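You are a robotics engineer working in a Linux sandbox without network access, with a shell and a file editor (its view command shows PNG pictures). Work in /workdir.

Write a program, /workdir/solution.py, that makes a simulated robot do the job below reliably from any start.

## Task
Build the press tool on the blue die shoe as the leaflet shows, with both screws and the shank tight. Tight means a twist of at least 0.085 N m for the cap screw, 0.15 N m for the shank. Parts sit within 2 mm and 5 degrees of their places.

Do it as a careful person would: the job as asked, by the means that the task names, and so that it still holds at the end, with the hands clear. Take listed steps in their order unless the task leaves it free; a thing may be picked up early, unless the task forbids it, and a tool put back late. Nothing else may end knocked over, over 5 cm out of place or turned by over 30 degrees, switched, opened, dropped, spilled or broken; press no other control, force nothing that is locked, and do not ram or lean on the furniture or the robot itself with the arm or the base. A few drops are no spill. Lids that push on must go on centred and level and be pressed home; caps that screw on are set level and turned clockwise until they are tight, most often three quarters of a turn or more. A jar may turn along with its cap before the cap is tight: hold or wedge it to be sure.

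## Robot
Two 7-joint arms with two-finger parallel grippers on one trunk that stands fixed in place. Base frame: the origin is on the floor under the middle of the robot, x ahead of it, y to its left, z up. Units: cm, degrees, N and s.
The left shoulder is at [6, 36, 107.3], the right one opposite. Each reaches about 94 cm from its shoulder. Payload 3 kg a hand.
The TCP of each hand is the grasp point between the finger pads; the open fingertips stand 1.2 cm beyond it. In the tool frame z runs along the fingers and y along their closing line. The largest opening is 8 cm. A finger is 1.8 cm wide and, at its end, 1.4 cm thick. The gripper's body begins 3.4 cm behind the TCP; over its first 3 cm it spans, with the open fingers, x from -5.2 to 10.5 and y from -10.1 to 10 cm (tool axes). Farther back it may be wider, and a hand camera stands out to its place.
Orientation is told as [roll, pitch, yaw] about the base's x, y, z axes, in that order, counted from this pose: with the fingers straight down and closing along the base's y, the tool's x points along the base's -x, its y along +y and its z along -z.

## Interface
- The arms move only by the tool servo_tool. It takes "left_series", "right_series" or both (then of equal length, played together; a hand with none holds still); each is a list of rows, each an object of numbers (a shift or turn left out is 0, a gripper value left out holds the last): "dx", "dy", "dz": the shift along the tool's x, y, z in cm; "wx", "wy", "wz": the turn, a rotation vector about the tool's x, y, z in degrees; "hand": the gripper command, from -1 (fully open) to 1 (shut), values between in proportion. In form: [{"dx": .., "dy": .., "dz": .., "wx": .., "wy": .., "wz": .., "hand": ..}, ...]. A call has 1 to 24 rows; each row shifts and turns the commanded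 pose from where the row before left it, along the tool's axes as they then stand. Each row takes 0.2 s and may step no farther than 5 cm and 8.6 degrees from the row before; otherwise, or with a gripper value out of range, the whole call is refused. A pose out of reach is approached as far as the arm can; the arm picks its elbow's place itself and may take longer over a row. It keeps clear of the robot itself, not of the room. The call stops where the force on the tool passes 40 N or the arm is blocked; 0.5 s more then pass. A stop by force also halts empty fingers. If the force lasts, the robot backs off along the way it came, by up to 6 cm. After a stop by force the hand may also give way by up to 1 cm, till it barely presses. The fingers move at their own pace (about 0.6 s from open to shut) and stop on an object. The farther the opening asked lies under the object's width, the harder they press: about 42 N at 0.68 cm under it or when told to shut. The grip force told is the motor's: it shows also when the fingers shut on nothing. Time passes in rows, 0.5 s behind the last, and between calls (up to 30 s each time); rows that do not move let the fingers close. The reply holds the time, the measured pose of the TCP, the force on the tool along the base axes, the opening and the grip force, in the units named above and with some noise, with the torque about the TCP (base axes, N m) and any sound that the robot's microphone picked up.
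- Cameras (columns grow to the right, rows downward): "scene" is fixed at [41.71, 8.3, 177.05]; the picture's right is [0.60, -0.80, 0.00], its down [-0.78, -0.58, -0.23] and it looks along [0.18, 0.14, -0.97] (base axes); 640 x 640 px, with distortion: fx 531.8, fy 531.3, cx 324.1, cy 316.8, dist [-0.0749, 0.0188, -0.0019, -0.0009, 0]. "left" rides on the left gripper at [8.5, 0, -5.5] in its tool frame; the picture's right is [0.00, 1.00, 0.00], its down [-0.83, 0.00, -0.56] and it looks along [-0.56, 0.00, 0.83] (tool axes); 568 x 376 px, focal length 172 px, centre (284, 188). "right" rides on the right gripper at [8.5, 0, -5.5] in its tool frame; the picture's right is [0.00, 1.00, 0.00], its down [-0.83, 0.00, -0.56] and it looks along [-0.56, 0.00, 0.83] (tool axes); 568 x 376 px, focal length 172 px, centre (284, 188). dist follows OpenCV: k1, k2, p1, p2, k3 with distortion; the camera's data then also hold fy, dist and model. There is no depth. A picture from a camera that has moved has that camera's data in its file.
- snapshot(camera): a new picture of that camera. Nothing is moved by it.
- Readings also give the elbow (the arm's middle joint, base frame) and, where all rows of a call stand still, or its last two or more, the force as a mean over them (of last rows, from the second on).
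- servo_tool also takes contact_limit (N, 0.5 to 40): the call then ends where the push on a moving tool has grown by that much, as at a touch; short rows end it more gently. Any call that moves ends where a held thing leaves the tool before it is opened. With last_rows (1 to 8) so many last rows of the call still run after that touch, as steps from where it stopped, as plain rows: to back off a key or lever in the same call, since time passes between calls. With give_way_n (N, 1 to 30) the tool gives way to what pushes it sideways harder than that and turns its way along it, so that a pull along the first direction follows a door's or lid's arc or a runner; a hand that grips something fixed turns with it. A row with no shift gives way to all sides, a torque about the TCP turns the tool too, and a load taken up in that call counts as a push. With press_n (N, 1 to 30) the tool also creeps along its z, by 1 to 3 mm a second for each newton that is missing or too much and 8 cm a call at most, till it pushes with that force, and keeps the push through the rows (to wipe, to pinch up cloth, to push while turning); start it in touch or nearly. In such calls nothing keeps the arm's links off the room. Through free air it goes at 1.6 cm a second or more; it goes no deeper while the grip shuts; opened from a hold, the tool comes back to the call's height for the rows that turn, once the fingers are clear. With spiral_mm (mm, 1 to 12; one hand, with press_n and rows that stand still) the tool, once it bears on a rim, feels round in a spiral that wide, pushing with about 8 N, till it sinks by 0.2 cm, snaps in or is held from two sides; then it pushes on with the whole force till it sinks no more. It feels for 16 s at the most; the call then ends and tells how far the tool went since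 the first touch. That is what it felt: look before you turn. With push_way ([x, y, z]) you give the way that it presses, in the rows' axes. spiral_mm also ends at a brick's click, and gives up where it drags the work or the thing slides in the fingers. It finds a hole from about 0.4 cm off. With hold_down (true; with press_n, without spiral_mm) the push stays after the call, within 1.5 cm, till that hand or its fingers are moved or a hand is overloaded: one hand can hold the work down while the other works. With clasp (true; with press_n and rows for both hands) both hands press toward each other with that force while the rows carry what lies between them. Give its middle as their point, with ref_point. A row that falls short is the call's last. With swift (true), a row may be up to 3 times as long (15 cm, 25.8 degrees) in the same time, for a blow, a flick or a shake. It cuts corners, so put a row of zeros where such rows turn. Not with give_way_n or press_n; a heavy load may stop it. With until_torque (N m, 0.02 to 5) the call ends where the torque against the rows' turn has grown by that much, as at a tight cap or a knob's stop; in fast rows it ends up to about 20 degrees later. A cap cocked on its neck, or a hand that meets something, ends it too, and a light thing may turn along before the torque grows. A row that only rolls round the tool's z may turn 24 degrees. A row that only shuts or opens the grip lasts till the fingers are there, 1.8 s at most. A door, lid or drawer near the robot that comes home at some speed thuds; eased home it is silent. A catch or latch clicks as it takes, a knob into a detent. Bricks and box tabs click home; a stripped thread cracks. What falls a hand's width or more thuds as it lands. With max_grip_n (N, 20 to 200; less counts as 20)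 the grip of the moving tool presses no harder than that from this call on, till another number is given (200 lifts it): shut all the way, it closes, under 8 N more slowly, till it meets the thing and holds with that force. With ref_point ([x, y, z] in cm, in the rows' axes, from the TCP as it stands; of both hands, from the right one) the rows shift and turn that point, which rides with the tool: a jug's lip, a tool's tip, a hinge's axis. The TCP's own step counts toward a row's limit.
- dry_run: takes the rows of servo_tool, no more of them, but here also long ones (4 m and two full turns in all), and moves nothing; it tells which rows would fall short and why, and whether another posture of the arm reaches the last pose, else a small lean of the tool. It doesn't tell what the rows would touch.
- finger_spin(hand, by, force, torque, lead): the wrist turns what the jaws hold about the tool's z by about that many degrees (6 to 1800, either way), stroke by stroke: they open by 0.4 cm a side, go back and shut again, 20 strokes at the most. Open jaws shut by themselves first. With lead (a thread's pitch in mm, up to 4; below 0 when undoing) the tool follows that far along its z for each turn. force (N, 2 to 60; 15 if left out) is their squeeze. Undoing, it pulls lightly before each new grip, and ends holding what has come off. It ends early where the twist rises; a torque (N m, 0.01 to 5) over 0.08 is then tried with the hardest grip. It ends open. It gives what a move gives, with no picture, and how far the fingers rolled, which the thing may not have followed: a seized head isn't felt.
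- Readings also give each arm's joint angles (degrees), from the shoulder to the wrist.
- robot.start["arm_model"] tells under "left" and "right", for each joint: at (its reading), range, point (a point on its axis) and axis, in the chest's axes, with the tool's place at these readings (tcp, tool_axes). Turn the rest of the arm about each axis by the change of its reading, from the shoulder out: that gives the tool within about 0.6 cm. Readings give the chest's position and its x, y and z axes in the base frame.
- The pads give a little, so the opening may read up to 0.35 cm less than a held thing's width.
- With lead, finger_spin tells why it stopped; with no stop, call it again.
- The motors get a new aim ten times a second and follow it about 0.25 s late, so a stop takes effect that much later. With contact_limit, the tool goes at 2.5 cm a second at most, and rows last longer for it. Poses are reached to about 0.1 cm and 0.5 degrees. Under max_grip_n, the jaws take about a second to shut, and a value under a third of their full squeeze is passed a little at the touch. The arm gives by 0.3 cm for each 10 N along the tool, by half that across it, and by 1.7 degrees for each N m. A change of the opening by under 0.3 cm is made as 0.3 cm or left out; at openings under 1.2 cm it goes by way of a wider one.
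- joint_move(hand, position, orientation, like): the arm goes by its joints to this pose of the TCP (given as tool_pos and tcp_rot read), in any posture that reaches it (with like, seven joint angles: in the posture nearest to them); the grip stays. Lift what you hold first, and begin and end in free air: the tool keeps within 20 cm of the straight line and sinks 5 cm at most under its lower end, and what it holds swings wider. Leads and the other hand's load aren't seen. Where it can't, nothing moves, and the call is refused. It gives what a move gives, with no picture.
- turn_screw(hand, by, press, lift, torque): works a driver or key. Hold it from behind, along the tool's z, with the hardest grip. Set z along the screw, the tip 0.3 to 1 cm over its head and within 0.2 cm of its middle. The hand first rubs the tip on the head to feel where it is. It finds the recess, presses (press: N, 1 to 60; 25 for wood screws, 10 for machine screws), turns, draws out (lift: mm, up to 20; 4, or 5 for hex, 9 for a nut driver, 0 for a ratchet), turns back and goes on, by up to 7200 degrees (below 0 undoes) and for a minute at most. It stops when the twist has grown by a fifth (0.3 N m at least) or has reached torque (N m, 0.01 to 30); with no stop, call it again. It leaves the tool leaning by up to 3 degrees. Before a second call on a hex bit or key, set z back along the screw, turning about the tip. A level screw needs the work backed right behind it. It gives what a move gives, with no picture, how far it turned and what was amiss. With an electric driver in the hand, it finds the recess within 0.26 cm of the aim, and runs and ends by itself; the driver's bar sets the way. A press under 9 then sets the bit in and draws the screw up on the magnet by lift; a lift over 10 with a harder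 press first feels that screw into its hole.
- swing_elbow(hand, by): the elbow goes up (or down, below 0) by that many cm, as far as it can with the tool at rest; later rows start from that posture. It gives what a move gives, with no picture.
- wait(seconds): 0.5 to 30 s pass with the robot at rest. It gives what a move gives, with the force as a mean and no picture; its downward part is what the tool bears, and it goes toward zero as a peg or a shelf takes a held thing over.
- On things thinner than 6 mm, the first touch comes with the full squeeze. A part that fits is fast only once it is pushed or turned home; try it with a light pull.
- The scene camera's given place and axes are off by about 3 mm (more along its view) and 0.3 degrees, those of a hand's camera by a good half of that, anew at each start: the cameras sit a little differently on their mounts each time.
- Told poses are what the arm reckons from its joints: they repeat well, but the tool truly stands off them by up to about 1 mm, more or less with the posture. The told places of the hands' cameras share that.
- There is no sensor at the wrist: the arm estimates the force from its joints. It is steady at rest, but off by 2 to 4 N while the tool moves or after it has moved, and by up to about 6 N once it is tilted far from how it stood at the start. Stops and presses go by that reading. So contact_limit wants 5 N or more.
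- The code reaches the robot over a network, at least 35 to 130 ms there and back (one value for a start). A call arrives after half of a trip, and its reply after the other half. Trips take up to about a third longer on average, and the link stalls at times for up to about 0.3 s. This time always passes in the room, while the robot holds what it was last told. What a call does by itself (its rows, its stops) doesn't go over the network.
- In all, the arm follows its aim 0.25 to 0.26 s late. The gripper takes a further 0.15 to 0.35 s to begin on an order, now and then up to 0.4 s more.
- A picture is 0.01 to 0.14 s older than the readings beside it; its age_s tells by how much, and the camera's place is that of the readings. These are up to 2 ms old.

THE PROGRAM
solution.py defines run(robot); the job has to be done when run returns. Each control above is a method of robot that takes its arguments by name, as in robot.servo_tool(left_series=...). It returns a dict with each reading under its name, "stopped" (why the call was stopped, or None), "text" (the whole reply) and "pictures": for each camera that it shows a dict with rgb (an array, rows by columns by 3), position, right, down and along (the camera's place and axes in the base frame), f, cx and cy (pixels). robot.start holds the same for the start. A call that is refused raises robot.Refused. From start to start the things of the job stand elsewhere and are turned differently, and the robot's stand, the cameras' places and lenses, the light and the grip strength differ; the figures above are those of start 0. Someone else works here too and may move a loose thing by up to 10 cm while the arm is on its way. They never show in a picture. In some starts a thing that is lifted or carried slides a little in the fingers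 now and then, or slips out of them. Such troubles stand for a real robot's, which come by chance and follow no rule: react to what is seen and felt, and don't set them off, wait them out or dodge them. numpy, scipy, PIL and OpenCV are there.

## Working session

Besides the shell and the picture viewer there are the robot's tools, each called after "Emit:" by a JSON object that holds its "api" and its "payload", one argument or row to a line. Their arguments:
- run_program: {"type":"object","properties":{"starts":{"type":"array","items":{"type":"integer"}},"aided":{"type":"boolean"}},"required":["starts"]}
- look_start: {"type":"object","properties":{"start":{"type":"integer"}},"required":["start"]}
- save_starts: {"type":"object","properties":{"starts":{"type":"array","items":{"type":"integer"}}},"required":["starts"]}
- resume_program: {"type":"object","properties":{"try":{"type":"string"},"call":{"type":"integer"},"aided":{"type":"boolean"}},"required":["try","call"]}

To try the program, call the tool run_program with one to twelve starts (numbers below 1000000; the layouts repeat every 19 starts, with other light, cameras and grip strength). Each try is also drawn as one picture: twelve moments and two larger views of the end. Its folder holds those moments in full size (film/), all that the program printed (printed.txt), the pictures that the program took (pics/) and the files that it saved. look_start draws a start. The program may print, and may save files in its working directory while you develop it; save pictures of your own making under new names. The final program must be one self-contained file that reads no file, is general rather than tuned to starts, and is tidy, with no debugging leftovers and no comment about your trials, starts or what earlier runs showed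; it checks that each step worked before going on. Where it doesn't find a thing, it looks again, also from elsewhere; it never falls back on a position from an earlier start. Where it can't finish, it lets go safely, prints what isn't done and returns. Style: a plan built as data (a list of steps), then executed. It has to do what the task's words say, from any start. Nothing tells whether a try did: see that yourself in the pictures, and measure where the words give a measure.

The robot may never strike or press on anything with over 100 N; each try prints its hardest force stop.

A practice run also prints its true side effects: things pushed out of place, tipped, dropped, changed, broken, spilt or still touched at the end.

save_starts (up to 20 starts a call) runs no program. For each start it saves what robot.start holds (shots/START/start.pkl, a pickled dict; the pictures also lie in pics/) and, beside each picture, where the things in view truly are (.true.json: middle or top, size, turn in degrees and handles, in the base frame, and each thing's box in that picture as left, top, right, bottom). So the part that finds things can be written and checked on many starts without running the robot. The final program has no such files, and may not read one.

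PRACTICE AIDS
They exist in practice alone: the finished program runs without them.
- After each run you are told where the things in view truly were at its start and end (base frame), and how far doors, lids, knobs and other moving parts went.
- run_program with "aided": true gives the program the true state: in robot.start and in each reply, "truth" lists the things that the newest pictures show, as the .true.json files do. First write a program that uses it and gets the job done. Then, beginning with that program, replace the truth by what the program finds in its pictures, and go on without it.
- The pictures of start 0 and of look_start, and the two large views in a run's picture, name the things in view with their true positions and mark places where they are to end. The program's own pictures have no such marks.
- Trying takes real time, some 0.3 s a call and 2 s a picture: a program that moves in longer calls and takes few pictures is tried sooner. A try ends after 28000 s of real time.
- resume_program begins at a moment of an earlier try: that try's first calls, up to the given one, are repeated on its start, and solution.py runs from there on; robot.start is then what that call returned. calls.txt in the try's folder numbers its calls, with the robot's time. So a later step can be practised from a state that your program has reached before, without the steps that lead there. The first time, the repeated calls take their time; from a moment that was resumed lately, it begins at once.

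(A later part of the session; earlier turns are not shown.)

Emit:
{"api": "run_program", "payload": {
  "starts": [2,4,5,6,7,8,9,10,13,14],
  "aided": true
}}

```text
start 2: the program ran to its end; ended at 856 s after 471 calls; force stops 0; side effects: none; picture: runs/019_start2/film.png
truly, at the start (base frame, cm): guide pillar middle [73.9, 20.8, 79.3], turned -84.0 degrees; die bush middle [82.3, 20.9, 75.1], turned -146.0 degrees; die spring middle [84.7, -5.3, 75.5], turned -151.0 degrees; punch middle [74.4, 16.4, 77.3], turned -84.0 degrees; guide pillar middle [69.2, 20.3, 79.3], turned -84.0 degrees; die bush middle [62.9, -7.8, 75.1], turned -120.0 degrees; die spring middle [84.7, -20.7, 75.5], turned 178.0 degrees; punch middle [69.6, 15.8, 77.3], turned -84.0 degrees; stripper plate middle [59.1, -36.8, 75.8], turned -84.0 degrees; punch plate middle [66.3, -36.0, 76.0], turned -84.0 degrees; clamp bridge middle [73.5, -35.3, 76.3], turned -84.0 degrees; cap screw middle [74.8, 12.4, 76.7], turned -84.0 degrees; cap screw middle [70.1, 11.9, 76.7], turned -84.0 degrees; shank middle [73.0, 7.2, 77.6], turned -84.0 degrees; wooden rest middle [66.3, -36.0, 74.7], turned -84.0 degrees; wheel guard middle [75.0, 73.0, 85.6], turned -90.0 degrees
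truly, at the end (base frame, cm): guide pillar middle [71.2, -6.8, 79.0], turned -124.0 degrees; die spring middle [71.2, -6.8, 80.0], turned 107.0 degrees; guide pillar middle [70.8, -19.2, 79.0], turned -79.0 degrees; die spring middle [70.8, -19.2, 80.0], turned -145.0 degrees; stripper plate middle [71.0, -13.0, 78.1], turned -91.0 degrees; punch plate middle [71.0, -12.9, 82.1], turned -93.0 degrees; clamp bridge middle [71.0, -13.0, 83.6], turned -93.0 degrees; cap screw middle [71.2, -9.2, 83.6], turned -174.0 degrees; cap screw middle [70.8, -16.6, 83.6], turned -144.0 degrees; shank middle [71.0, -13.0, 85.6], turned -81.0 degrees; hex driver middle [84.8, -42.9, 80.9], turned -53.0 degrees; wooden rest middle [66.3, -36.0, 74.7], turned -84.0 degrees; white tool block middle [72.3, 13.1, 75.3], turned -84.0 degrees; driver stand middle [84.8, -42.9, 76.0], turned -53.0 degrees

start 4: the program ran to its end; ended at 130 s after 74 calls; force stops 0; side effects: none; picture: runs/019_start4/film.png
truly, at the start (base frame, cm): guide pillar middle [56.9, 23.2, 79.3], turned -80.0 degrees; die bush middle [77.5, 27.1, 75.1], turned -74.0 degrees; die spring middle [48.8, -8.2, 75.5], turned 117.0 degrees; punch middle [57.6, 18.8, 77.3], turned -80.0 degrees; guide pillar middle [52.1, 22.4, 79.3], turned -80.0 degrees; die bush middle [53.6, -15.6, 75.1], turned 5.0 degrees; die spring middle [68.9, 15.6, 75.5], turned -125.0 degrees; punch middle [52.9, 18.0, 77.3], turned -80.0 degrees; stripper plate middle [56.1, -33.9, 75.8], turned -80.0 degrees; punch plate middle [63.2, -32.7, 76.0], turned -80.0 degrees; clamp bridge middle [70.3, -31.5, 76.3], turned -80.0 degrees; cap screw middle [58.3, 14.9, 76.7], turned -80.0 degrees; cap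 screw middle [53.5, 14.1, 76.7], turned -80.0 degrees; shank middle [56.7, 9.5, 77.6], turned -80.0 degrees; wooden rest middle [63.2, -32.7, 74.7], turned -80.0 degrees; hex driver middle [73.2, -47.1, 80.9], turned -76.0 degrees
truly, at the end (base frame, cm): guide pillar middle [66.0, -6.8, 79.0], turned -122.0 degrees; die bush middle [77.5, 27.1, 75.1], turned -74.0 degrees; die spring middle [48.8, -8.2, 75.5], turned 117.0 degrees; punch middle [57.6, 18.8, 77.3], turned -80.0 degrees; guide pillar middle [52.1, 22.4, 79.3], turned -80.0 degrees; die bush middle [53.6, -15.6, 75.1], turned 5.0 degrees; die spring middle [68.9, 15.6, 75.5], turned -125.0 degrees; punch middle [52.9, 18.0, 77.3], turned -80.0 degrees; stripper plate middle [56.1, -33.9, 75.8], turned -80.0 degrees; punch plate middle [63.2, -32.7, 76.0], turned -80.0 degrees; clamp bridge middle [70.3, -31.5, 76.3], turned -80.0 degrees; cap screw middle [58.3, 14.9, 76.7], turned -80.0 degrees; cap screw middle [53.5, 14.1, 76.7], turned -80.0 degrees; shank middle [56.7, 9.5, 77.6], turned -80.0 degrees; white tool block middle [55.7, 15.4, 75.3], turned -80.0 degrees; wooden rest middle [63.2, -32.7, 74.7], turned -80.0 degrees
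43 put in the right guide pillar: the right arm did not get there: it fell short
54 put in the right guide pillar: the right arm did not get there: it fell short
65 put in the right guide pillar: the right arm did not get there: it fell short

start 5: the program ran to its end; ended at 201 s after 124 calls; force stops 0; side effects: ds spring1 on the floor; ds stripper is still touched; picture: runs/019_start5/film.png
truly, at the start (base frame, cm): guide pillar middle [65.5, 29.1, 79.3], turned -103.0 degrees; die bush middle [61.5, 5.3, 75.1], turned -152.0 degrees; die spring middle [73.7, 21.7, 75.5], turned 176.0 degrees; punch middle [64.5, 24.7, 77.3], turned -103.0 degrees; guide pillar middle [60.8, 30.2, 79.3], turned -103.0 degrees; die bush middle [57.9, 0.0, 75.1], turned -81.0 degrees; die spring middle [88.5, 13.6, 75.5], turned 107.0 degrees; punch middle [59.8, 25.8, 77.3], turned -103.0 degrees; stripper plate middle [61.3, -13.4, 75.8], turned -116.0 degrees; punch plate middle [67.8, -16.6, 76.0], turned -116.0 degrees; clamp bridge middle [74.3, -19.7, 76.3], turned -116.0 degrees; cap screw middle [63.6, 20.8, 76.7], turned -103.0 degrees; cap screw middle [58.9, 21.9, 76.7], turned -103.0 degrees; shank middle [60.1, 16.5, 77.6], turned -103.0 degrees; white tool block middle [61.4, 22.3, 75.3], turned -103.0 degrees; new wheel middle [70.0, 72.0, 75.6], turned -90.0 degrees
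truly, at the end (base frame, cm): guide pillar middle [71.0, 13.2, 79.0], turned -104.0 degrees; die bush middle [71.0, 5.5, 76.6], turned -163.0 degrees; die spring middle [73.7, 21.7, 75.5], turned 176.0 degrees; punch middle [64.5, 24.7, 77.3], turned -103.0 degrees; guide pillar middle [71.0, 0.8, 79.0], turned -124.0 degrees; die bush middle [71.0, 8.5, 76.6], turned -80.0 degrees; die spring middle [48.1, 7.4, 1.5], turned 47.0 degrees; punch middle [59.8, 25.8, 77.3], turned -103.0 degrees; stripper plate middle [70.9, 7.3, 85.0], turned -91.0 degrees; punch plate middle [67.8, -16.6, 76.0], turned -116.0 degrees; clamp bridge middle [74.3, -19.7, 76.3], turned -116.0 degrees; cap screw middle [63.6, 20.8, 76.7], turned -103.0 degrees; cap screw middle [58.9, 21.9, 76.7], turned -103.0 degrees; shank middle [60.1, 16.5, 77.6], turned -103.0 degrees; white tool block middle [61.4, 22.3, 75.3], turned -103.0 degrees; wooden rest middle [67.8, -16.6, 74.7], turned -116.0 degrees
124 put in the stripper plate: the stripper plate does not go in

start 6: the program ran to its end; ended at 145 s after 62 calls; force stops 0; side effects: ds pillar1 is still touched; picture: runs/019_start6/film.png
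truly, at the start (base frame, cm): guide pillar middle [54.3, 24.7, 79.3], turned -89.0 degrees; die bush middle [69.7, -3.1, 75.1], turned -24.0 degrees; die spring middle [55.5, 4.1, 75.5], turned -103.0 degrees; punch middle [54.4, 20.2, 77.3], turned -89.0 degrees; guide pillar middle [49.5, 24.6, 79.3], turned -89.0 degrees; die bush middle [72.3, -15.1, 75.1], turned 129.0 degrees; die spring middle [67.3, 24.3, 75.5], turned 25.0 degrees; punch middle [49.6, 20.1, 77.3], turned -89.0 degrees; stripper plate middle [48.2, -33.1, 75.8], turned -108.0 degrees; punch plate middle [55.1, -35.4, 76.0], turned -108.0 degrees; clamp bridge middle [61.9, -37.6, 76.3], turned -108.0 degrees; cap screw middle [54.5, 16.2, 76.7], turned -89.0 degrees; cap screw middle [49.7, 16.1, 76.7], turned -89.0 degrees; shank middle [52.2, 11.2, 77.6], turned -89.0 degrees; new wheel middle [60.0, 52.0, 75.6], turned -90.0 degrees; wooden rest middle [55.1, -35.4, 74.7], turned -108.0 degrees
truly, at the end (base frame, cm): guide pillar middle [61.0, -6.8, 79.0], turned -120.0 degrees; die bush middle [69.7, -3.1, 75.1], turned -24.0 degrees; die spring middle [55.5, 4.1, 75.5], turned -103.0 degrees; punch middle [54.4, 20.2, 77.3], turned -89.0 degrees; guide pillar middle [61.1, -19.2, 81.0], turned -91.0 degrees; die bush middle [72.3, -15.1, 75.1], turned 129.0 degrees; die spring middle [67.3, 24.3, 75.5], turned 25.0 degrees; stripper plate middle [48.2, -33.1, 75.8], turned -108.0 degrees; punch plate middle [55.1, -35.4, 76.0], turned -108.0 degrees; clamp bridge middle [61.9, -37.6, 76.3], turned -108.0 degrees; hex driver middle [74.8, -33.0, 80.9], turned -111.0 degrees; wooden rest middle [55.1, -35.4, 74.7], turned -108.0 degrees; driver stand middle [75.0, -32.9, 76.0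], turned -111.0 degrees; leaflet middle [94.1, -17.2, 87.3], turned -83.0 degrees; white tool block middle [52.0, 17.2, 75.3], turned -89.0 degrees
62 put in the right guide pillar: the guide pillar does not go in

start 7: the program ran to its end; ended at 417 s after 219 calls; force stops 0; side effects: ds punch0 is still touched; picture: runs/019_start7/film.png
truly, at the start (base frame, cm): guide pillar middle [56.2, 31.6, 79.3], turned -115.0 degrees; die bush middle [52.9, 10.0, 75.1], turned 76.0 degrees; die spring middle [69.8, 6.6, 75.5], turned 34.0 degrees; punch middle [54.3, 27.6, 77.3], turned -115.0 degrees; guide pillar middle [51.9, 33.7, 79.3], turned -115.0 degrees; die bush middle [54.3, 1.1, 75.1], turned -19.0 degrees; die spring middle [49.5, -1.9, 75.5], turned 17.0 degrees; punch middle [49.9, 29.6, 77.3], turned -115.0 degrees; stripper plate middle [48.1, -18.4, 75.8], turned -108.0 degrees; punch plate middle [54.9, -20.6, 76.0], turned -108.0 degrees; clamp bridge middle [61.7, -22.9, 76.3], turned -108.0 degrees; cap screw middle [52.6, 24.0, 76.7], turned -115.0 degrees; cap screw middle [48.2, 26.0, 76.7], turned -115.0 degrees; shank middle [48.3, 20.4, 77.6], turned -115.0 degrees; wooden rest middle [54.9, -20.6, 74.7], turned -108.0 degrees; hex driver middle [83.2, -24.4, 80.9], turned -108.0 degrees
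truly, at the end (base frame, cm): guide pillar middle [60.9, -4.1, 79.0], turned -146.0 degrees; die spring middle [61.0, -4.1, 80.0], turned 78.0 degrees; punch middle [60.9, 0.8, 86.4], turned -144.0 degrees; guide pillar middle [60.9, 8.3, 79.0], turned -146.0 degrees; punch middle [59.5, 2.0, 83.2], turned -179.0 degrees; stripper plate middle [60.9, 2.0, 78.1], turned -90.0 degrees; punch plate middle [60.9, 2.2, 82.1], turned -90.0 degrees; clamp bridge middle [61.7, -22.9, 76.3], turned -108.0 degrees; wooden rest middle [54.9, -20.6, 74.7], turned -108.0 degrees; leaflet middle [89.5, 5.4, 87.3], turned -82.0 degrees; hex driver middle [83.2, -24.4, 80.9], turned -108.0 degrees; driver stand middle [83.4, -24.4, 76.0], turned -108.0 degrees
219 put in the right punch: the punch does not go in

start 8: the program ran to its end; ended at 216 s after 131 calls; force stops 0; side effects: none; picture: runs/019_start8/film.png
truly, at the start (base frame, cm): guide pillar middle [54.7, 20.8, 79.3], turned -109.0 degrees; die bush middle [60.0, 19.6, 75.1], turned -100.0 degrees; die spring middle [51.5, 37.3, 75.5], turned -32.0 degrees; punch middle [53.2, 16.6, 77.3], turned -109.0 degrees; guide pillar middle [50.2, 22.4, 79.3], turned -109.0 degrees; die bush middle [65.0, 32.3, 75.1], turned -153.0 degrees; die spring middle [42.8, 30.3, 75.5], turned -42.0 degrees; punch middle [48.7, 18.2, 77.3], turned -109.0 degrees; stripper plate middle [51.8, -26.4, 75.8], turned -101.0 degrees; punch plate middle [58.9, -27.9, 76.0], turned -101.0 degrees; clamp bridge middle [66.0, -29.3, 76.3], turned -101.0 degrees; cap screw middle [51.9, 12.8, 76.7], turned -109.0 degrees; cap screw middle [47.4, 14.4, 76.7], turned -109.0 degrees; shank middle [48.0, 8.9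, 77.6], turned -109.0 degrees; hex driver middle [74.5, -11.8, 80.9], turned -63.0 degrees; wooden rest middle [58.9, -27.9, 74.7], turned -101.0 degrees
truly, at the end (base frame, cm): guide pillar middle [61.0, -4.2, 79.0], turned -130.0 degrees; die bush middle [61.0, 0.5, 76.6], turned -162.0 degrees; die spring middle [51.5, 37.3, 75.5], turned -32.0 degrees; punch middle [53.2, 16.6, 77.3], turned -109.0 degrees; guide pillar middle [61.0, 8.2, 79.0], turned -120.0 degrees; die bush middle [61.0, 3.5, 76.6], turned 177.0 degrees; die spring middle [42.8, 30.3, 75.5], turned -42.0 degrees; punch middle [48.7, 18.2, 77.3], turned -109.0 degrees; stripper plate middle [51.8, -26.4, 75.8], turned -101.0 degrees; punch plate middle [58.9, -27.9, 76.0], turned -101.0 degrees; clamp bridge middle [66.0, -29.3, 76.3], turned -101.0 degrees; cap screw middle [51.9, 12.8, 76.7], turned -109.0 degrees; cap screw middle [47.4, 14.4, 76.7], turned -109.0 degrees; shank middle [48.0, 8.9, 77.6], turned -109.0 degrees; wooden rest middle [58.9, -27.9, 74.7], turned -101.0 degrees; hex driver middle [74.5, -11.8, 80.9], turned -63.0 degrees
100 put in the stripper plate: the left arm did not get there: it fell short
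111 put in the stripper plate: the left arm did not get there: it fell short
122 put in the stripper plate: the left arm did not get there: it fell short

start 9: the program ran to its end; ended at 113 s after 57 calls; force stops 0; side effects: none; picture: runs/019_start9/film.png
truly, at the start (base frame, cm): guide pillar middle [54.9, 16.7, 79.3], turned -87.0 degrees; die bush middle [55.4, -7.7, 75.1], turned -20.0 degrees; die spring middle [60.6, 30.5, 75.5], turned -170.0 degrees; punch middle [55.2, 12.2, 77.3], turned -87.0 degrees; guide pillar middle [50.1, 16.5, 79.3], turned -87.0 degrees; die bush middle [75.1, -3.1, 75.1], turned 143.0 degrees; die spring middle [62.0, 2.6, 75.5], turned -152.0 degrees; punch middle [50.4, 12.0, 77.3], turned -87.0 degrees; stripper plate middle [52.6, -42.4, 75.8], turned -83.0 degrees; punch plate middle [59.7, -41.5, 76.0], turned -83.0 degrees; clamp bridge middle [66.9, -40.6, 76.3], turned -83.0 degrees; cap screw middle [55.4, 8.3, 76.7], turned -87.0 degrees; cap screw middle [50.6, 8.0, 76.7], turned -87.0 degrees; shank middle [53.3, 3.1, 77.6], turned -87.0 degrees; white tool block middle [52.9, 9.1, 75.3], turned -87.0 degrees; wooden rest middle [59.7, -41.5, 74.7], turned -83.0 degrees
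truly, at the end (base frame, cm): guide pillar middle [54.9, 16.7, 79.3], turned -87.0 degrees; die bush middle [55.4, -7.7, 75.1], turned -20.0 degrees; die spring middle [60.6, 30.5, 75.5], turned -170.0 degrees; punch middle [55.2, 12.2, 77.3], turned -87.0 degrees; guide pillar middle [50.1, 16.5, 79.3], turned -87.0 degrees; die bush middle [75.1, -3.1, 75.1], turned 143.0 degrees; die spring middle [62.0, 2.6, 75.5], turned -152.0 degrees; punch middle [50.4, 12.0, 77.3], turned -87.0 degrees; stripper plate middle [52.6, -42.4, 75.8], turned -83.0 degrees; punch plate middle [59.7, -41.5, 76.0], turned -83.0 degrees; clamp bridge middle [66.9, -40.6, 76.3], turned -83.0 degrees; cap screw middle [55.4, 8.3, 76.7], turned -87.0 degrees; cap screw middle [50.6, 8.0, 76.7], turned -87.0 degrees; shank middle [53.3, 3.1, 77.6], turned -87.0 degrees; white tool block middle [52.9, 9.1, 75.3], turned -87.0 degrees; hex driver middle [77.3, -35.6, 80.9], turned -122.0 degrees
26 put in the left guide pillar: the right arm did not get there: it fell short
37 put in the left guide pillar: the right arm did not get there: it fell short
48 put in the left guide pillar: the right arm did not get there: it fell short

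start 10: the program ran to its end; ended at 62 s after 31 calls; force stops 0; side effects: none; picture: runs/019_start10/film.png
truly, at the start (base frame, cm): guide pillar middle [76.3, 28.8, 79.3], turned -121.0 degrees; die bush middle [87.1, -14.8, 75.1], turned -84.0 degrees; die spring middle [79.7, 7.8, 75.5], turned -120.0 degrees; punch middle [74.0, 24.9, 77.3], turned -121.0 degrees; guide pillar middle [72.2, 31.3, 79.3], turned -121.0 degrees; die bush middle [70.6, 6.4, 75.1], turned -142.0 degrees; die spring middle [61.4, 0.3, 75.5], turned 16.0 degrees; punch middle [69.9, 27.4, 77.3], turned -121.0 degrees; stripper plate middle [61.2, -27.5, 75.8], turned -93.0 degrees; punch plate middle [68.4, -27.9, 76.0], turned -93.0 degrees; clamp bridge middle [75.6, -28.3, 76.3], turned -93.0 degrees; cap screw middle [71.9, 21.5, 76.7], turned -121.0 degrees; cap screw middle [67.8, 24.0, 76.7], turned -121.0 degrees; shank middle [67.3, 18.5, 77.6], turned -121.0 degrees; white tool block middle [70.4, 23.6, 75.3], turned -121.0 degrees; wooden rest middle [68.4, -27.9, 74.7], turned -93.0 degrees
truly, at the end (base frame, cm): guide pillar middle [76.3, 28.8, 79.3], turned -121.0 degrees; die bush middle [87.1, -14.8, 75.1], turned -75.0 degrees; die spring middle [79.7, 7.8, 75.5], turned -120.0 degrees; punch middle [74.0, 24.9, 77.3], turned -121.0 degrees; guide pillar middle [72.2, 31.3, 79.3], turned -121.0 degrees; die bush middle [70.6, 6.4, 75.1], turned -142.0 degrees; die spring middle [61.4, 0.3, 75.5], turned 16.0 degrees; punch middle [69.9, 27.4, 77.3], turned -121.0 degrees; stripper plate middle [61.2, -27.5, 75.8], turned -93.0 degrees; punch plate middle [68.4, -27.9, 76.0], turned -93.0 degrees; clamp bridge middle [75.6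, -28.3, 76.3], turned -93.0 degrees; cap screw middle [71.9, 21.5, 76.7], turned -121.0 degrees; cap screw middle [67.8, 24.0, 76.7], turned -121.0 degrees; shank middle [67.3, 18.5, 77.6], turned -121.0 degrees; leaflet middle [105.8, -5.6, 87.3], turned -96.0 degrees; driver stand middle [85.9, -37.4, 76.0], turned -99.0 degrees
31 fetch each far die bush: the die bush is not in the fingers

start 13: the program ran to its end; ended at 297 s after 178 calls; force stops 0; side effects: none; picture: runs/019_start13/film.png
truly, at the start (base frame, cm): guide pillar middle [82.2, 31.5, 79.3], turned -89.0 degrees; die bush middle [90.9, 20.9, 75.1], turned -96.0 degrees; die spring middle [82.8, 37.4, 75.5], turned 61.0 degrees; punch middle [82.3, 27.0, 77.3], turned -89.0 degrees; guide pillar middle [77.4, 31.4, 79.3], turned -89.0 degrees; die bush middle [69.3, 2.6, 75.1], turned -149.0 degrees; die spring middle [68.4, -14.7, 75.5], turned 6.0 degrees; punch middle [77.5, 26.9, 77.3], turned -89.0 degrees; stripper plate middle [65.9, -30.7, 75.8], turned -104.0 degrees; punch plate middle [72.9, -32.5, 76.0], turned -104.0 degrees; clamp bridge middle [79.9, -34.3, 76.3], turned -104.0 degrees; cap screw middle [82.3, 23.0, 76.7], turned -89.0 degrees; cap screw middle [77.5, 22.9, 76.7], turned -89.0 degrees; shank middle [80.0, 18.0, 77.6], turned -89.0 degrees; white tool block middle [79.9, 24.0, 75.3], turned -89.0 degrees; wooden rest middle [72.9, -32.5, 74.7], turned -104.0 degrees
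truly, at the end (base frame, cm): guide pillar middle [76.1, -9.2, 79.0], turned -80.0 degrees; die spring middle [76.0, 3.2, 80.0], turned 32.0 degrees; punch middle [82.3, 27.0, 77.3], turned -89.0 degrees; guide pillar middle [76.0, 3.2, 79.0], turned -111.0 degrees; die spring middle [76.1, -9.1, 80.0], turned 16.0 degrees; punch middle [77.5, 26.9, 77.3], turned -89.0 degrees; stripper plate middle [76.0, -3.0, 78.1], turned -90.0 degrees; punch plate middle [73.1, -32.6, 76.0], turned -104.0 degrees; clamp bridge middle [79.9, -34.3, 76.3], turned -104.0 degrees; cap screw middle [82.3, 23.0, 76.7], turned -89.0 degrees; cap screw middle [77.5, 22.9, 76.7], turned -89.0 degrees; shank middle [80.0, 18.0, 77.6], turned -89.0 degrees; wooden rest middle [72.9, -32.5, 74.7], turned -104.0 degrees; hex driver middle [92.0, -16.0, 80.9], turned -82.0 degrees; driver stand middle [92.2, -15.8, 76.0], turned -82.0 degrees; new wheel middle [75.0, 62.0, 75.6], turned -90.0 degrees
178 put in the punch plate: the right arm did not get there: stopped in row 4 (right hand): the held thing left the tool; the commanded pose is now the measured one

start 14: the program ran to its end; ended at 62 s after 32 calls; force stops 0; side effects: none; picture: runs/019_start14/film.png
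truly, at the start (base frame, cm): guide pillar middle [78.0, 39.6, 79.3], turned -99.0 degrees; die bush middle [68.5, 1.4, 75.1], turned 61.0 degrees; die spring middle [89.8, 23.7, 75.5], turned 80.0 degrees; punch middle [77.3, 35.2, 77.3], turned -99.0 degrees; guide pillar middle [73.3, 40.4, 79.3], turned -99.0 degrees; die bush middle [85.9, 0.0, 75.1], turned -60.0 degrees; die spring middle [66.7, -3.7, 75.5], turned -1.0 degrees; punch middle [72.6, 35.9, 77.3], turned -99.0 degrees; stripper plate middle [66.8, -21.4, 75.8], turned -61.0 degrees; punch plate middle [73.1, -17.9, 76.0], turned -61.0 degrees; clamp bridge middle [79.3, -14.4, 76.3], turned -61.0 degrees; cap screw middle [76.7, 31.2, 76.7], turned -99.0 degrees; cap screw middle [72.0, 32.0, 76.7], turned -99.0 degrees; shank middle [73.6, 26.7, 77.6], turned -99.0 degrees; wooden rest middle [73.1, -17.9, 74.7], turned -61.0 degrees; hex driver middle [90.6, -20.3, 80.9], turned -68.0 degrees
truly, at the end (base frame, cm): guide pillar middle [78.0, 39.6, 79.3], turned -99.0 degrees; die bush middle [68.5, 1.4, 75.1], turned 61.0 degrees; die spring middle [89.8, 23.7, 75.5], turned 80.0 degrees; punch middle [77.3, 35.2, 77.3], turned -99.0 degrees; guide pillar middle [73.3, 40.4, 79.3], turned -99.0 degrees; die bush middle [83.3, 3.4, 75.0], turned -17.0 degrees; die spring middle [66.7, -3.7, 75.5], turned -1.0 degrees; punch middle [72.6, 35.9, 77.3], turned -99.0 degrees; stripper plate middle [66.8, -21.4, 75.8], turned -61.0 degrees; punch plate middle [73.1, -17.9, 76.0], turned -61.0 degrees; clamp bridge middle [79.3, -14.4, 76.3], turned -61.0 degrees; cap screw middle [76.7, 31.2, 76.7], turned -99.0 degrees; cap screw middle [72.0, 32.0, 76.7], turned -99.0 degrees; shank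 middle [73.6, 26.7, 77.6], turned -99.0 degrees; wooden rest middle [73.1, -17.9, 74.7], turned -61.0 degrees; driver stand middle [90.8, -20.2, 76.0], turned -68.0 degrees
32 fetch each far die bush: the left arm did not get there: stopped in row 6 (left hand): the held thing left the tool; the commanded pose is now the measured one
```

```bash
cd /workdir && ls && wc -l src/*.py dev/*.py && ls runs | tail -20
```

```text
__pycache__
dev
pics
runs
shots
solution.py
src
start0
    46 src/a_head.py
   170 src/b_parts.py
   305 src/c_vision.py
   184 src/d_arm.py
   164 src/e_bench.py
   249 src/f_handling.py
    95 src/g_screws.py
    43 src/h_plan.py
    33 dev/base0.py
     9 dev/ed.py
    31 dev/edge.py
    75 dev/exp1.py
    24 dev/exp2.py
    45 dev/geo.py
    12 dev/lay.py
    10 dev/mini.py
    15 dev/mont.py
    29 dev/show.py
  1256 dev/sol.py
    62 dev/wrap.py
  2857 total
011_start0
012_start0
013_start0
014_start0
015_start0
016_start0
017_start0
018_start0
018_start1
018_start3
019_start10
019_start13
019_start14
019_start2
019_start4
019_start5
019_start6
019_start7
019_start8
019_start9
```

```bash
cd /workdir && cat src/a_head.py src/b_parts.py
```

```text
"""Builds the press tool on the blue die shoe. Lengths are in cm, angles in degrees."""
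from dataclasses import dataclass, field, replace

import cv2
import numpy as np
from scipy.optimize import least_squares
from scipy.spatial.transform import Rotation

UP = np.array([0.0, 0.0, 1.0])
FINGERS_DOWN = np.diag([-1.0, 1.0, -1.0])
TABLE = 74.0


class Trouble(Exception):
    """A step did not go as it should."""


def unit(v):
    v = np.asarray(v, float)
    return v / np.maximum(np.linalg.norm(v, axis=-1, keepdims=True), 1e-9)


def wrap(angle, period=360.0):
    return (angle + period / 2) % period - period / 2


def turn(vector):
    return cv2.Rodrigues(np.radians(np.asarray(vector, float)))[0]


def turn_of(matrix):
    return Rotation.from_matrix(matrix).as_rotvec(degrees=True)


def heading(yaw):
    return np.array([np.cos(np.radians(yaw)), np.sin(np.radians(yaw)), 0.0])


def bearing(v):
    return float(np.degrees(np.arctan2(v[1], v[0])))


def tool_axes(yaw, lean=0.0):
    """Fingers down, turned by yaw; a lean over 0 tips the hand toward its camera's side."""
    return turn([0, 0, yaw]) @ turn([0, -lean, 0]) @ FINGERS_DOWN


# ------------------------------------------------------------------------------------- the parts

@dataclass(frozen=True)
class Kind:
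    """A shape with its origin in the middle of its foot: a box, or a stack of cylinders."""
    name: str
    colour: str
    height: float
    box: tuple = ()      # length, width
    drums: tuple = ()    # (from z, to z, radius) each
    rings: tuple = ()    # (x, radius) of each circle that shows on the top face
    grip: float = 0.0    # height of the TCP over the foot when it is carried
    flats: tuple = ()    # the turns at which the fingers meet a pair of flats

    @property
    def width(self):
        return self.box[1] if self.box else 2 * self.drums[-1][2]

    @property
    def turns(self):
        """The turns about its axis at which it can be taken and set down."""
        return self.flats or ((0, 180) if self.box else range(0, 360, 10))


def pairs(*rings):
    return tuple((side * x, radius) for x, radius in rings for side in (-1, 1))


PILLAR_X, PUNCH_X, SCREW_X = 6.2, 1.5, 3.7
SHOE = Kind("die shoe", "blue", 2.4, box=(17, 8), rings=pairs((PILLAR_X, 0.7), (PUNCH_X, 1.01)))
BLOCK = Kind("tool block", "white", 2.6, box=(19, 9))
STAND = Kind("driver stand", "white", 4.0, box=(6, 6), rings=((0, 0.42),))
DRIVER = Kind("hex driver", "orange", 12.6, drums=((0, 7, 0.25), (7, 12.1, 1.43)), rings=((0, 1.07),), grip=10.4,
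              flats=tuple(np.arange(22.5, 360, 45)))
PILLAR = Kind("guide pillar", "grey", 9.0, drums=((0, 9, 0.7),), rings=((0, 0.55),), grip=7.4)
BUSH = Kind("die bush", "brass", 2.2, drums=((0, 2.2, 1.0),), rings=((0, 0.36),), grip=2.4)
SPRING = Kind("die spring", "red", 3.0, drums=((0, 3, 1.13),), rings=((0, 0.8),), grip=2.5)
PUNCH = Kind("punch", "grey", 5.5, drums=((0, 4.7, 0.3), (4.7, 5.5, 0.6)), grip=6.05)
SCREW = Kind("cap screw", "grey", 3.1, drums=((0, 2.5, 0.3), (2.5, 3.1, 0.5)), rings=((0, 0.28),), grip=3.4)
SHANK = Kind("shank", "grey", 3.9, drums=((0, 0.9, 0.5), (0.9, 3.9, 1.25)), rings=((0, 1.1),), grip=3.2)
STRIPPER = Kind("stripper plate", "grey", 0.8, box=(15.2, 4), grip=0.8,
                rings=pairs((PILLAR_X, 0.78), (PUNCH_X, 0.38)))
PUNCH_PLATE = Kind("punch plate", "grey", 1.2, box=(15.2, 4), grip=0.9,
                   rings=pairs((PILLAR_X, 0.78), (PUNCH_X, 0.38), (SCREW_X, 0.34)))
BRIDGE = Kind("clamp bridge", "yellow", 1.8, box=(9.6, 3.6), grip=1.7,
              rings=pairs((SCREW_X, 0.36)) + ((0, 0.53),))
BLOCK_PLACES = [(PILLAR, (-7.5, 2.4, 0.8)), (PILLAR, (-7.5, -2.4, 0.8)),
                (PUNCH, (-3, 2.4, 0.55)), (PUNCH, (-3, -2.4, 0.55)),
                (SCREW, (1, 2.4, 1.2)), (SCREW, (1, -2.4, 1.2)), (SHANK, (6, 0, 1.7))]


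@dataclass(eq=False)
class Pose:
    pos: np.ndarray
    axes: np.ndarray = field(default_factory=lambda: np.eye(3))

    def __matmul__(self, other):
        return Pose(self.out(other.pos), self.axes @ other.axes)

    def inverse(self):
        return Pose(-self.pos @ self.axes, self.axes.T)

    def out(self, points):
        return np.asarray(points, float) @ self.axes.T + self.pos

    def into(self, points):
        return (np.asarray(points, float) - self.pos) @ self.axes

    def shifted(self, by):
        return Pose(self.pos + by, self.axes)

    @property
    def yaw(self):
        return bearing(self.axes[:, 0])

    @property
    def tilt(self):
        return float(np.degrees(np.arccos(np.clip(self.axes[2, 2], -1, 1))))


def upright(x, y, z, yaw=0.0):
    return Pose(np.array([x, y, z], float), turn([0, 0, yaw]))


DRIVER_IN_STAND = upright(0, 0, 0.55)


@dataclass(eq=False)
class Thing:
    kind: Kind
    pose: Pose
    built: bool = False
    holder: "Thing" = None

    def hides(self, points, eye, margin=0.15):
        """Which of the points lie in or behind it, as seen from eye."""
        near = self.pose.into(points)
        rays = self.pose.into(eye) - near + 1e-9

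        def between(axis, low, high):
            return np.sort(np.clip((np.array([[low], [high]]) - near[:, axis]) / rays[:, axis], 0, 1), 0)

        if self.kind.box:
            spans = [between(axis, -size / 2 - margin, size / 2 + margin) for axis, size in enumerate(self.kind.box)]
            enter, leave = np.stack(spans + [between(2, 0, self.kind.height)], 1)
            return enter.max(0) < leave.min(0)
        hidden = np.zeros(len(near), bool)
        nearest = -(near[:, :2] * rays[:, :2]).sum(1) / (rays[:, :2] ** 2).sum(1)
        for low, high, radius in self.kind.drums:
            enter, leave = between(2, low, high)
            passes = near + np.clip(nearest, enter, leave)[:, None] * rays
            hidden |= (enter < leave) & (np.hypot(*passes[:, :2].T) < radius + margin)
        return hidden


def arc(centre, radius, count, start=0.0, span=2 * np.pi):
    angle = start + span * (np.arange(count) + 0.5) / count
    cos, sin = np.cos(angle), np.sin(angle)
    return np.asarray(centre) + radius * np.c_[cos, sin, 0 * cos], np.c_[-sin, cos, 0 * cos]


def line(a, b, count):
    a, b = np.asarray(a, float), np.asarray(b, float)
    return a + (b - a) * (np.arange(count)[:, None] + 0.5) / count, np.tile(unit(b - a), (count, 1))


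def joined(pieces):
    return np.vstack([piece[0] for piece in pieces]), np.vstack([piece[1] for piece in pieces])


def outline(kind, eye):
    """Points and tangents of the edges that show from eye, all in the part's frame."""
    top = kind.height
    pieces = [arc((x, 0, top), radius, 12) for x, radius in kind.rings if eye[2] > top]
    if kind.box:
        corners = np.array([[-1, -1], [1, -1], [1, 1], [-1, 1]]) * kind.box / 2
        for a, b in zip(corners, np.roll(corners, -1, 0)):
            count = int(10 + np.linalg.norm(b - a))
            pieces.append(line((*a, top), (*b, top), count))
            if (eye[:2] - a) @ unit(a + b) > 0.1 * abs(eye[2]):
                pieces.append(line((*a, 0), (*b, 0), count // 2))
        return joined(pieces)
    toward, far = np.arctan2(eye[1], eye[0]), max(np.hypot(*eye[:2]), 1e-6)
    for low, high, radius in kind.drums:
        half = np.arccos(min(radius / far, 1.0))
        if half > 0:
            for angle in (toward - half, toward + half):
                x, y = radius * np.cos(angle), radius * np.sin(angle)
                pieces.append(line((x, y, low + 0.1), (x, y, high - 0.1), int(3 + 2.5 * (high - low))))
            pieces.append(arc((0, 0, low + 0.08), radius, 8, toward - half, 2 * half))
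        if high == top:
            pieces.append(arc((0, 0, top - 0.08), radius, 14, toward + half, 2 * (np.pi - half)))
    points, tangents = joined(pieces)
    low, _, radius = kind.drums[-1]
    if eye[2] > low > 0:
        under_head = points + (eye - points) * ((low - points[:, 2:]) / np.maximum(eye[2] - points[:, 2:], 1e-3))
        shows = (points[:, 2] >= low) | (np.hypot(*under_head[:, :2].T) > radius + 0.1)
        points, tangents = points[shows], tangents[shows]
    return points, tangents


def skin(kind):
    """Points all over a part's top and sides, for keeping clear of it."""
    if kind.box:
        axes = [np.linspace(-size / 2, size / 2, int(size) + 2) for size in kind.box]
        return np.stack(np.meshgrid(*axes, [0, kind.height]), -1).reshape(-1, 3)
    return np.vstack([arc((0, 0, z), radius, 10)[0] for low, high, radius in kind.drums
                      for z in np.linspace(low, high, int(high - low) + 2)])
```

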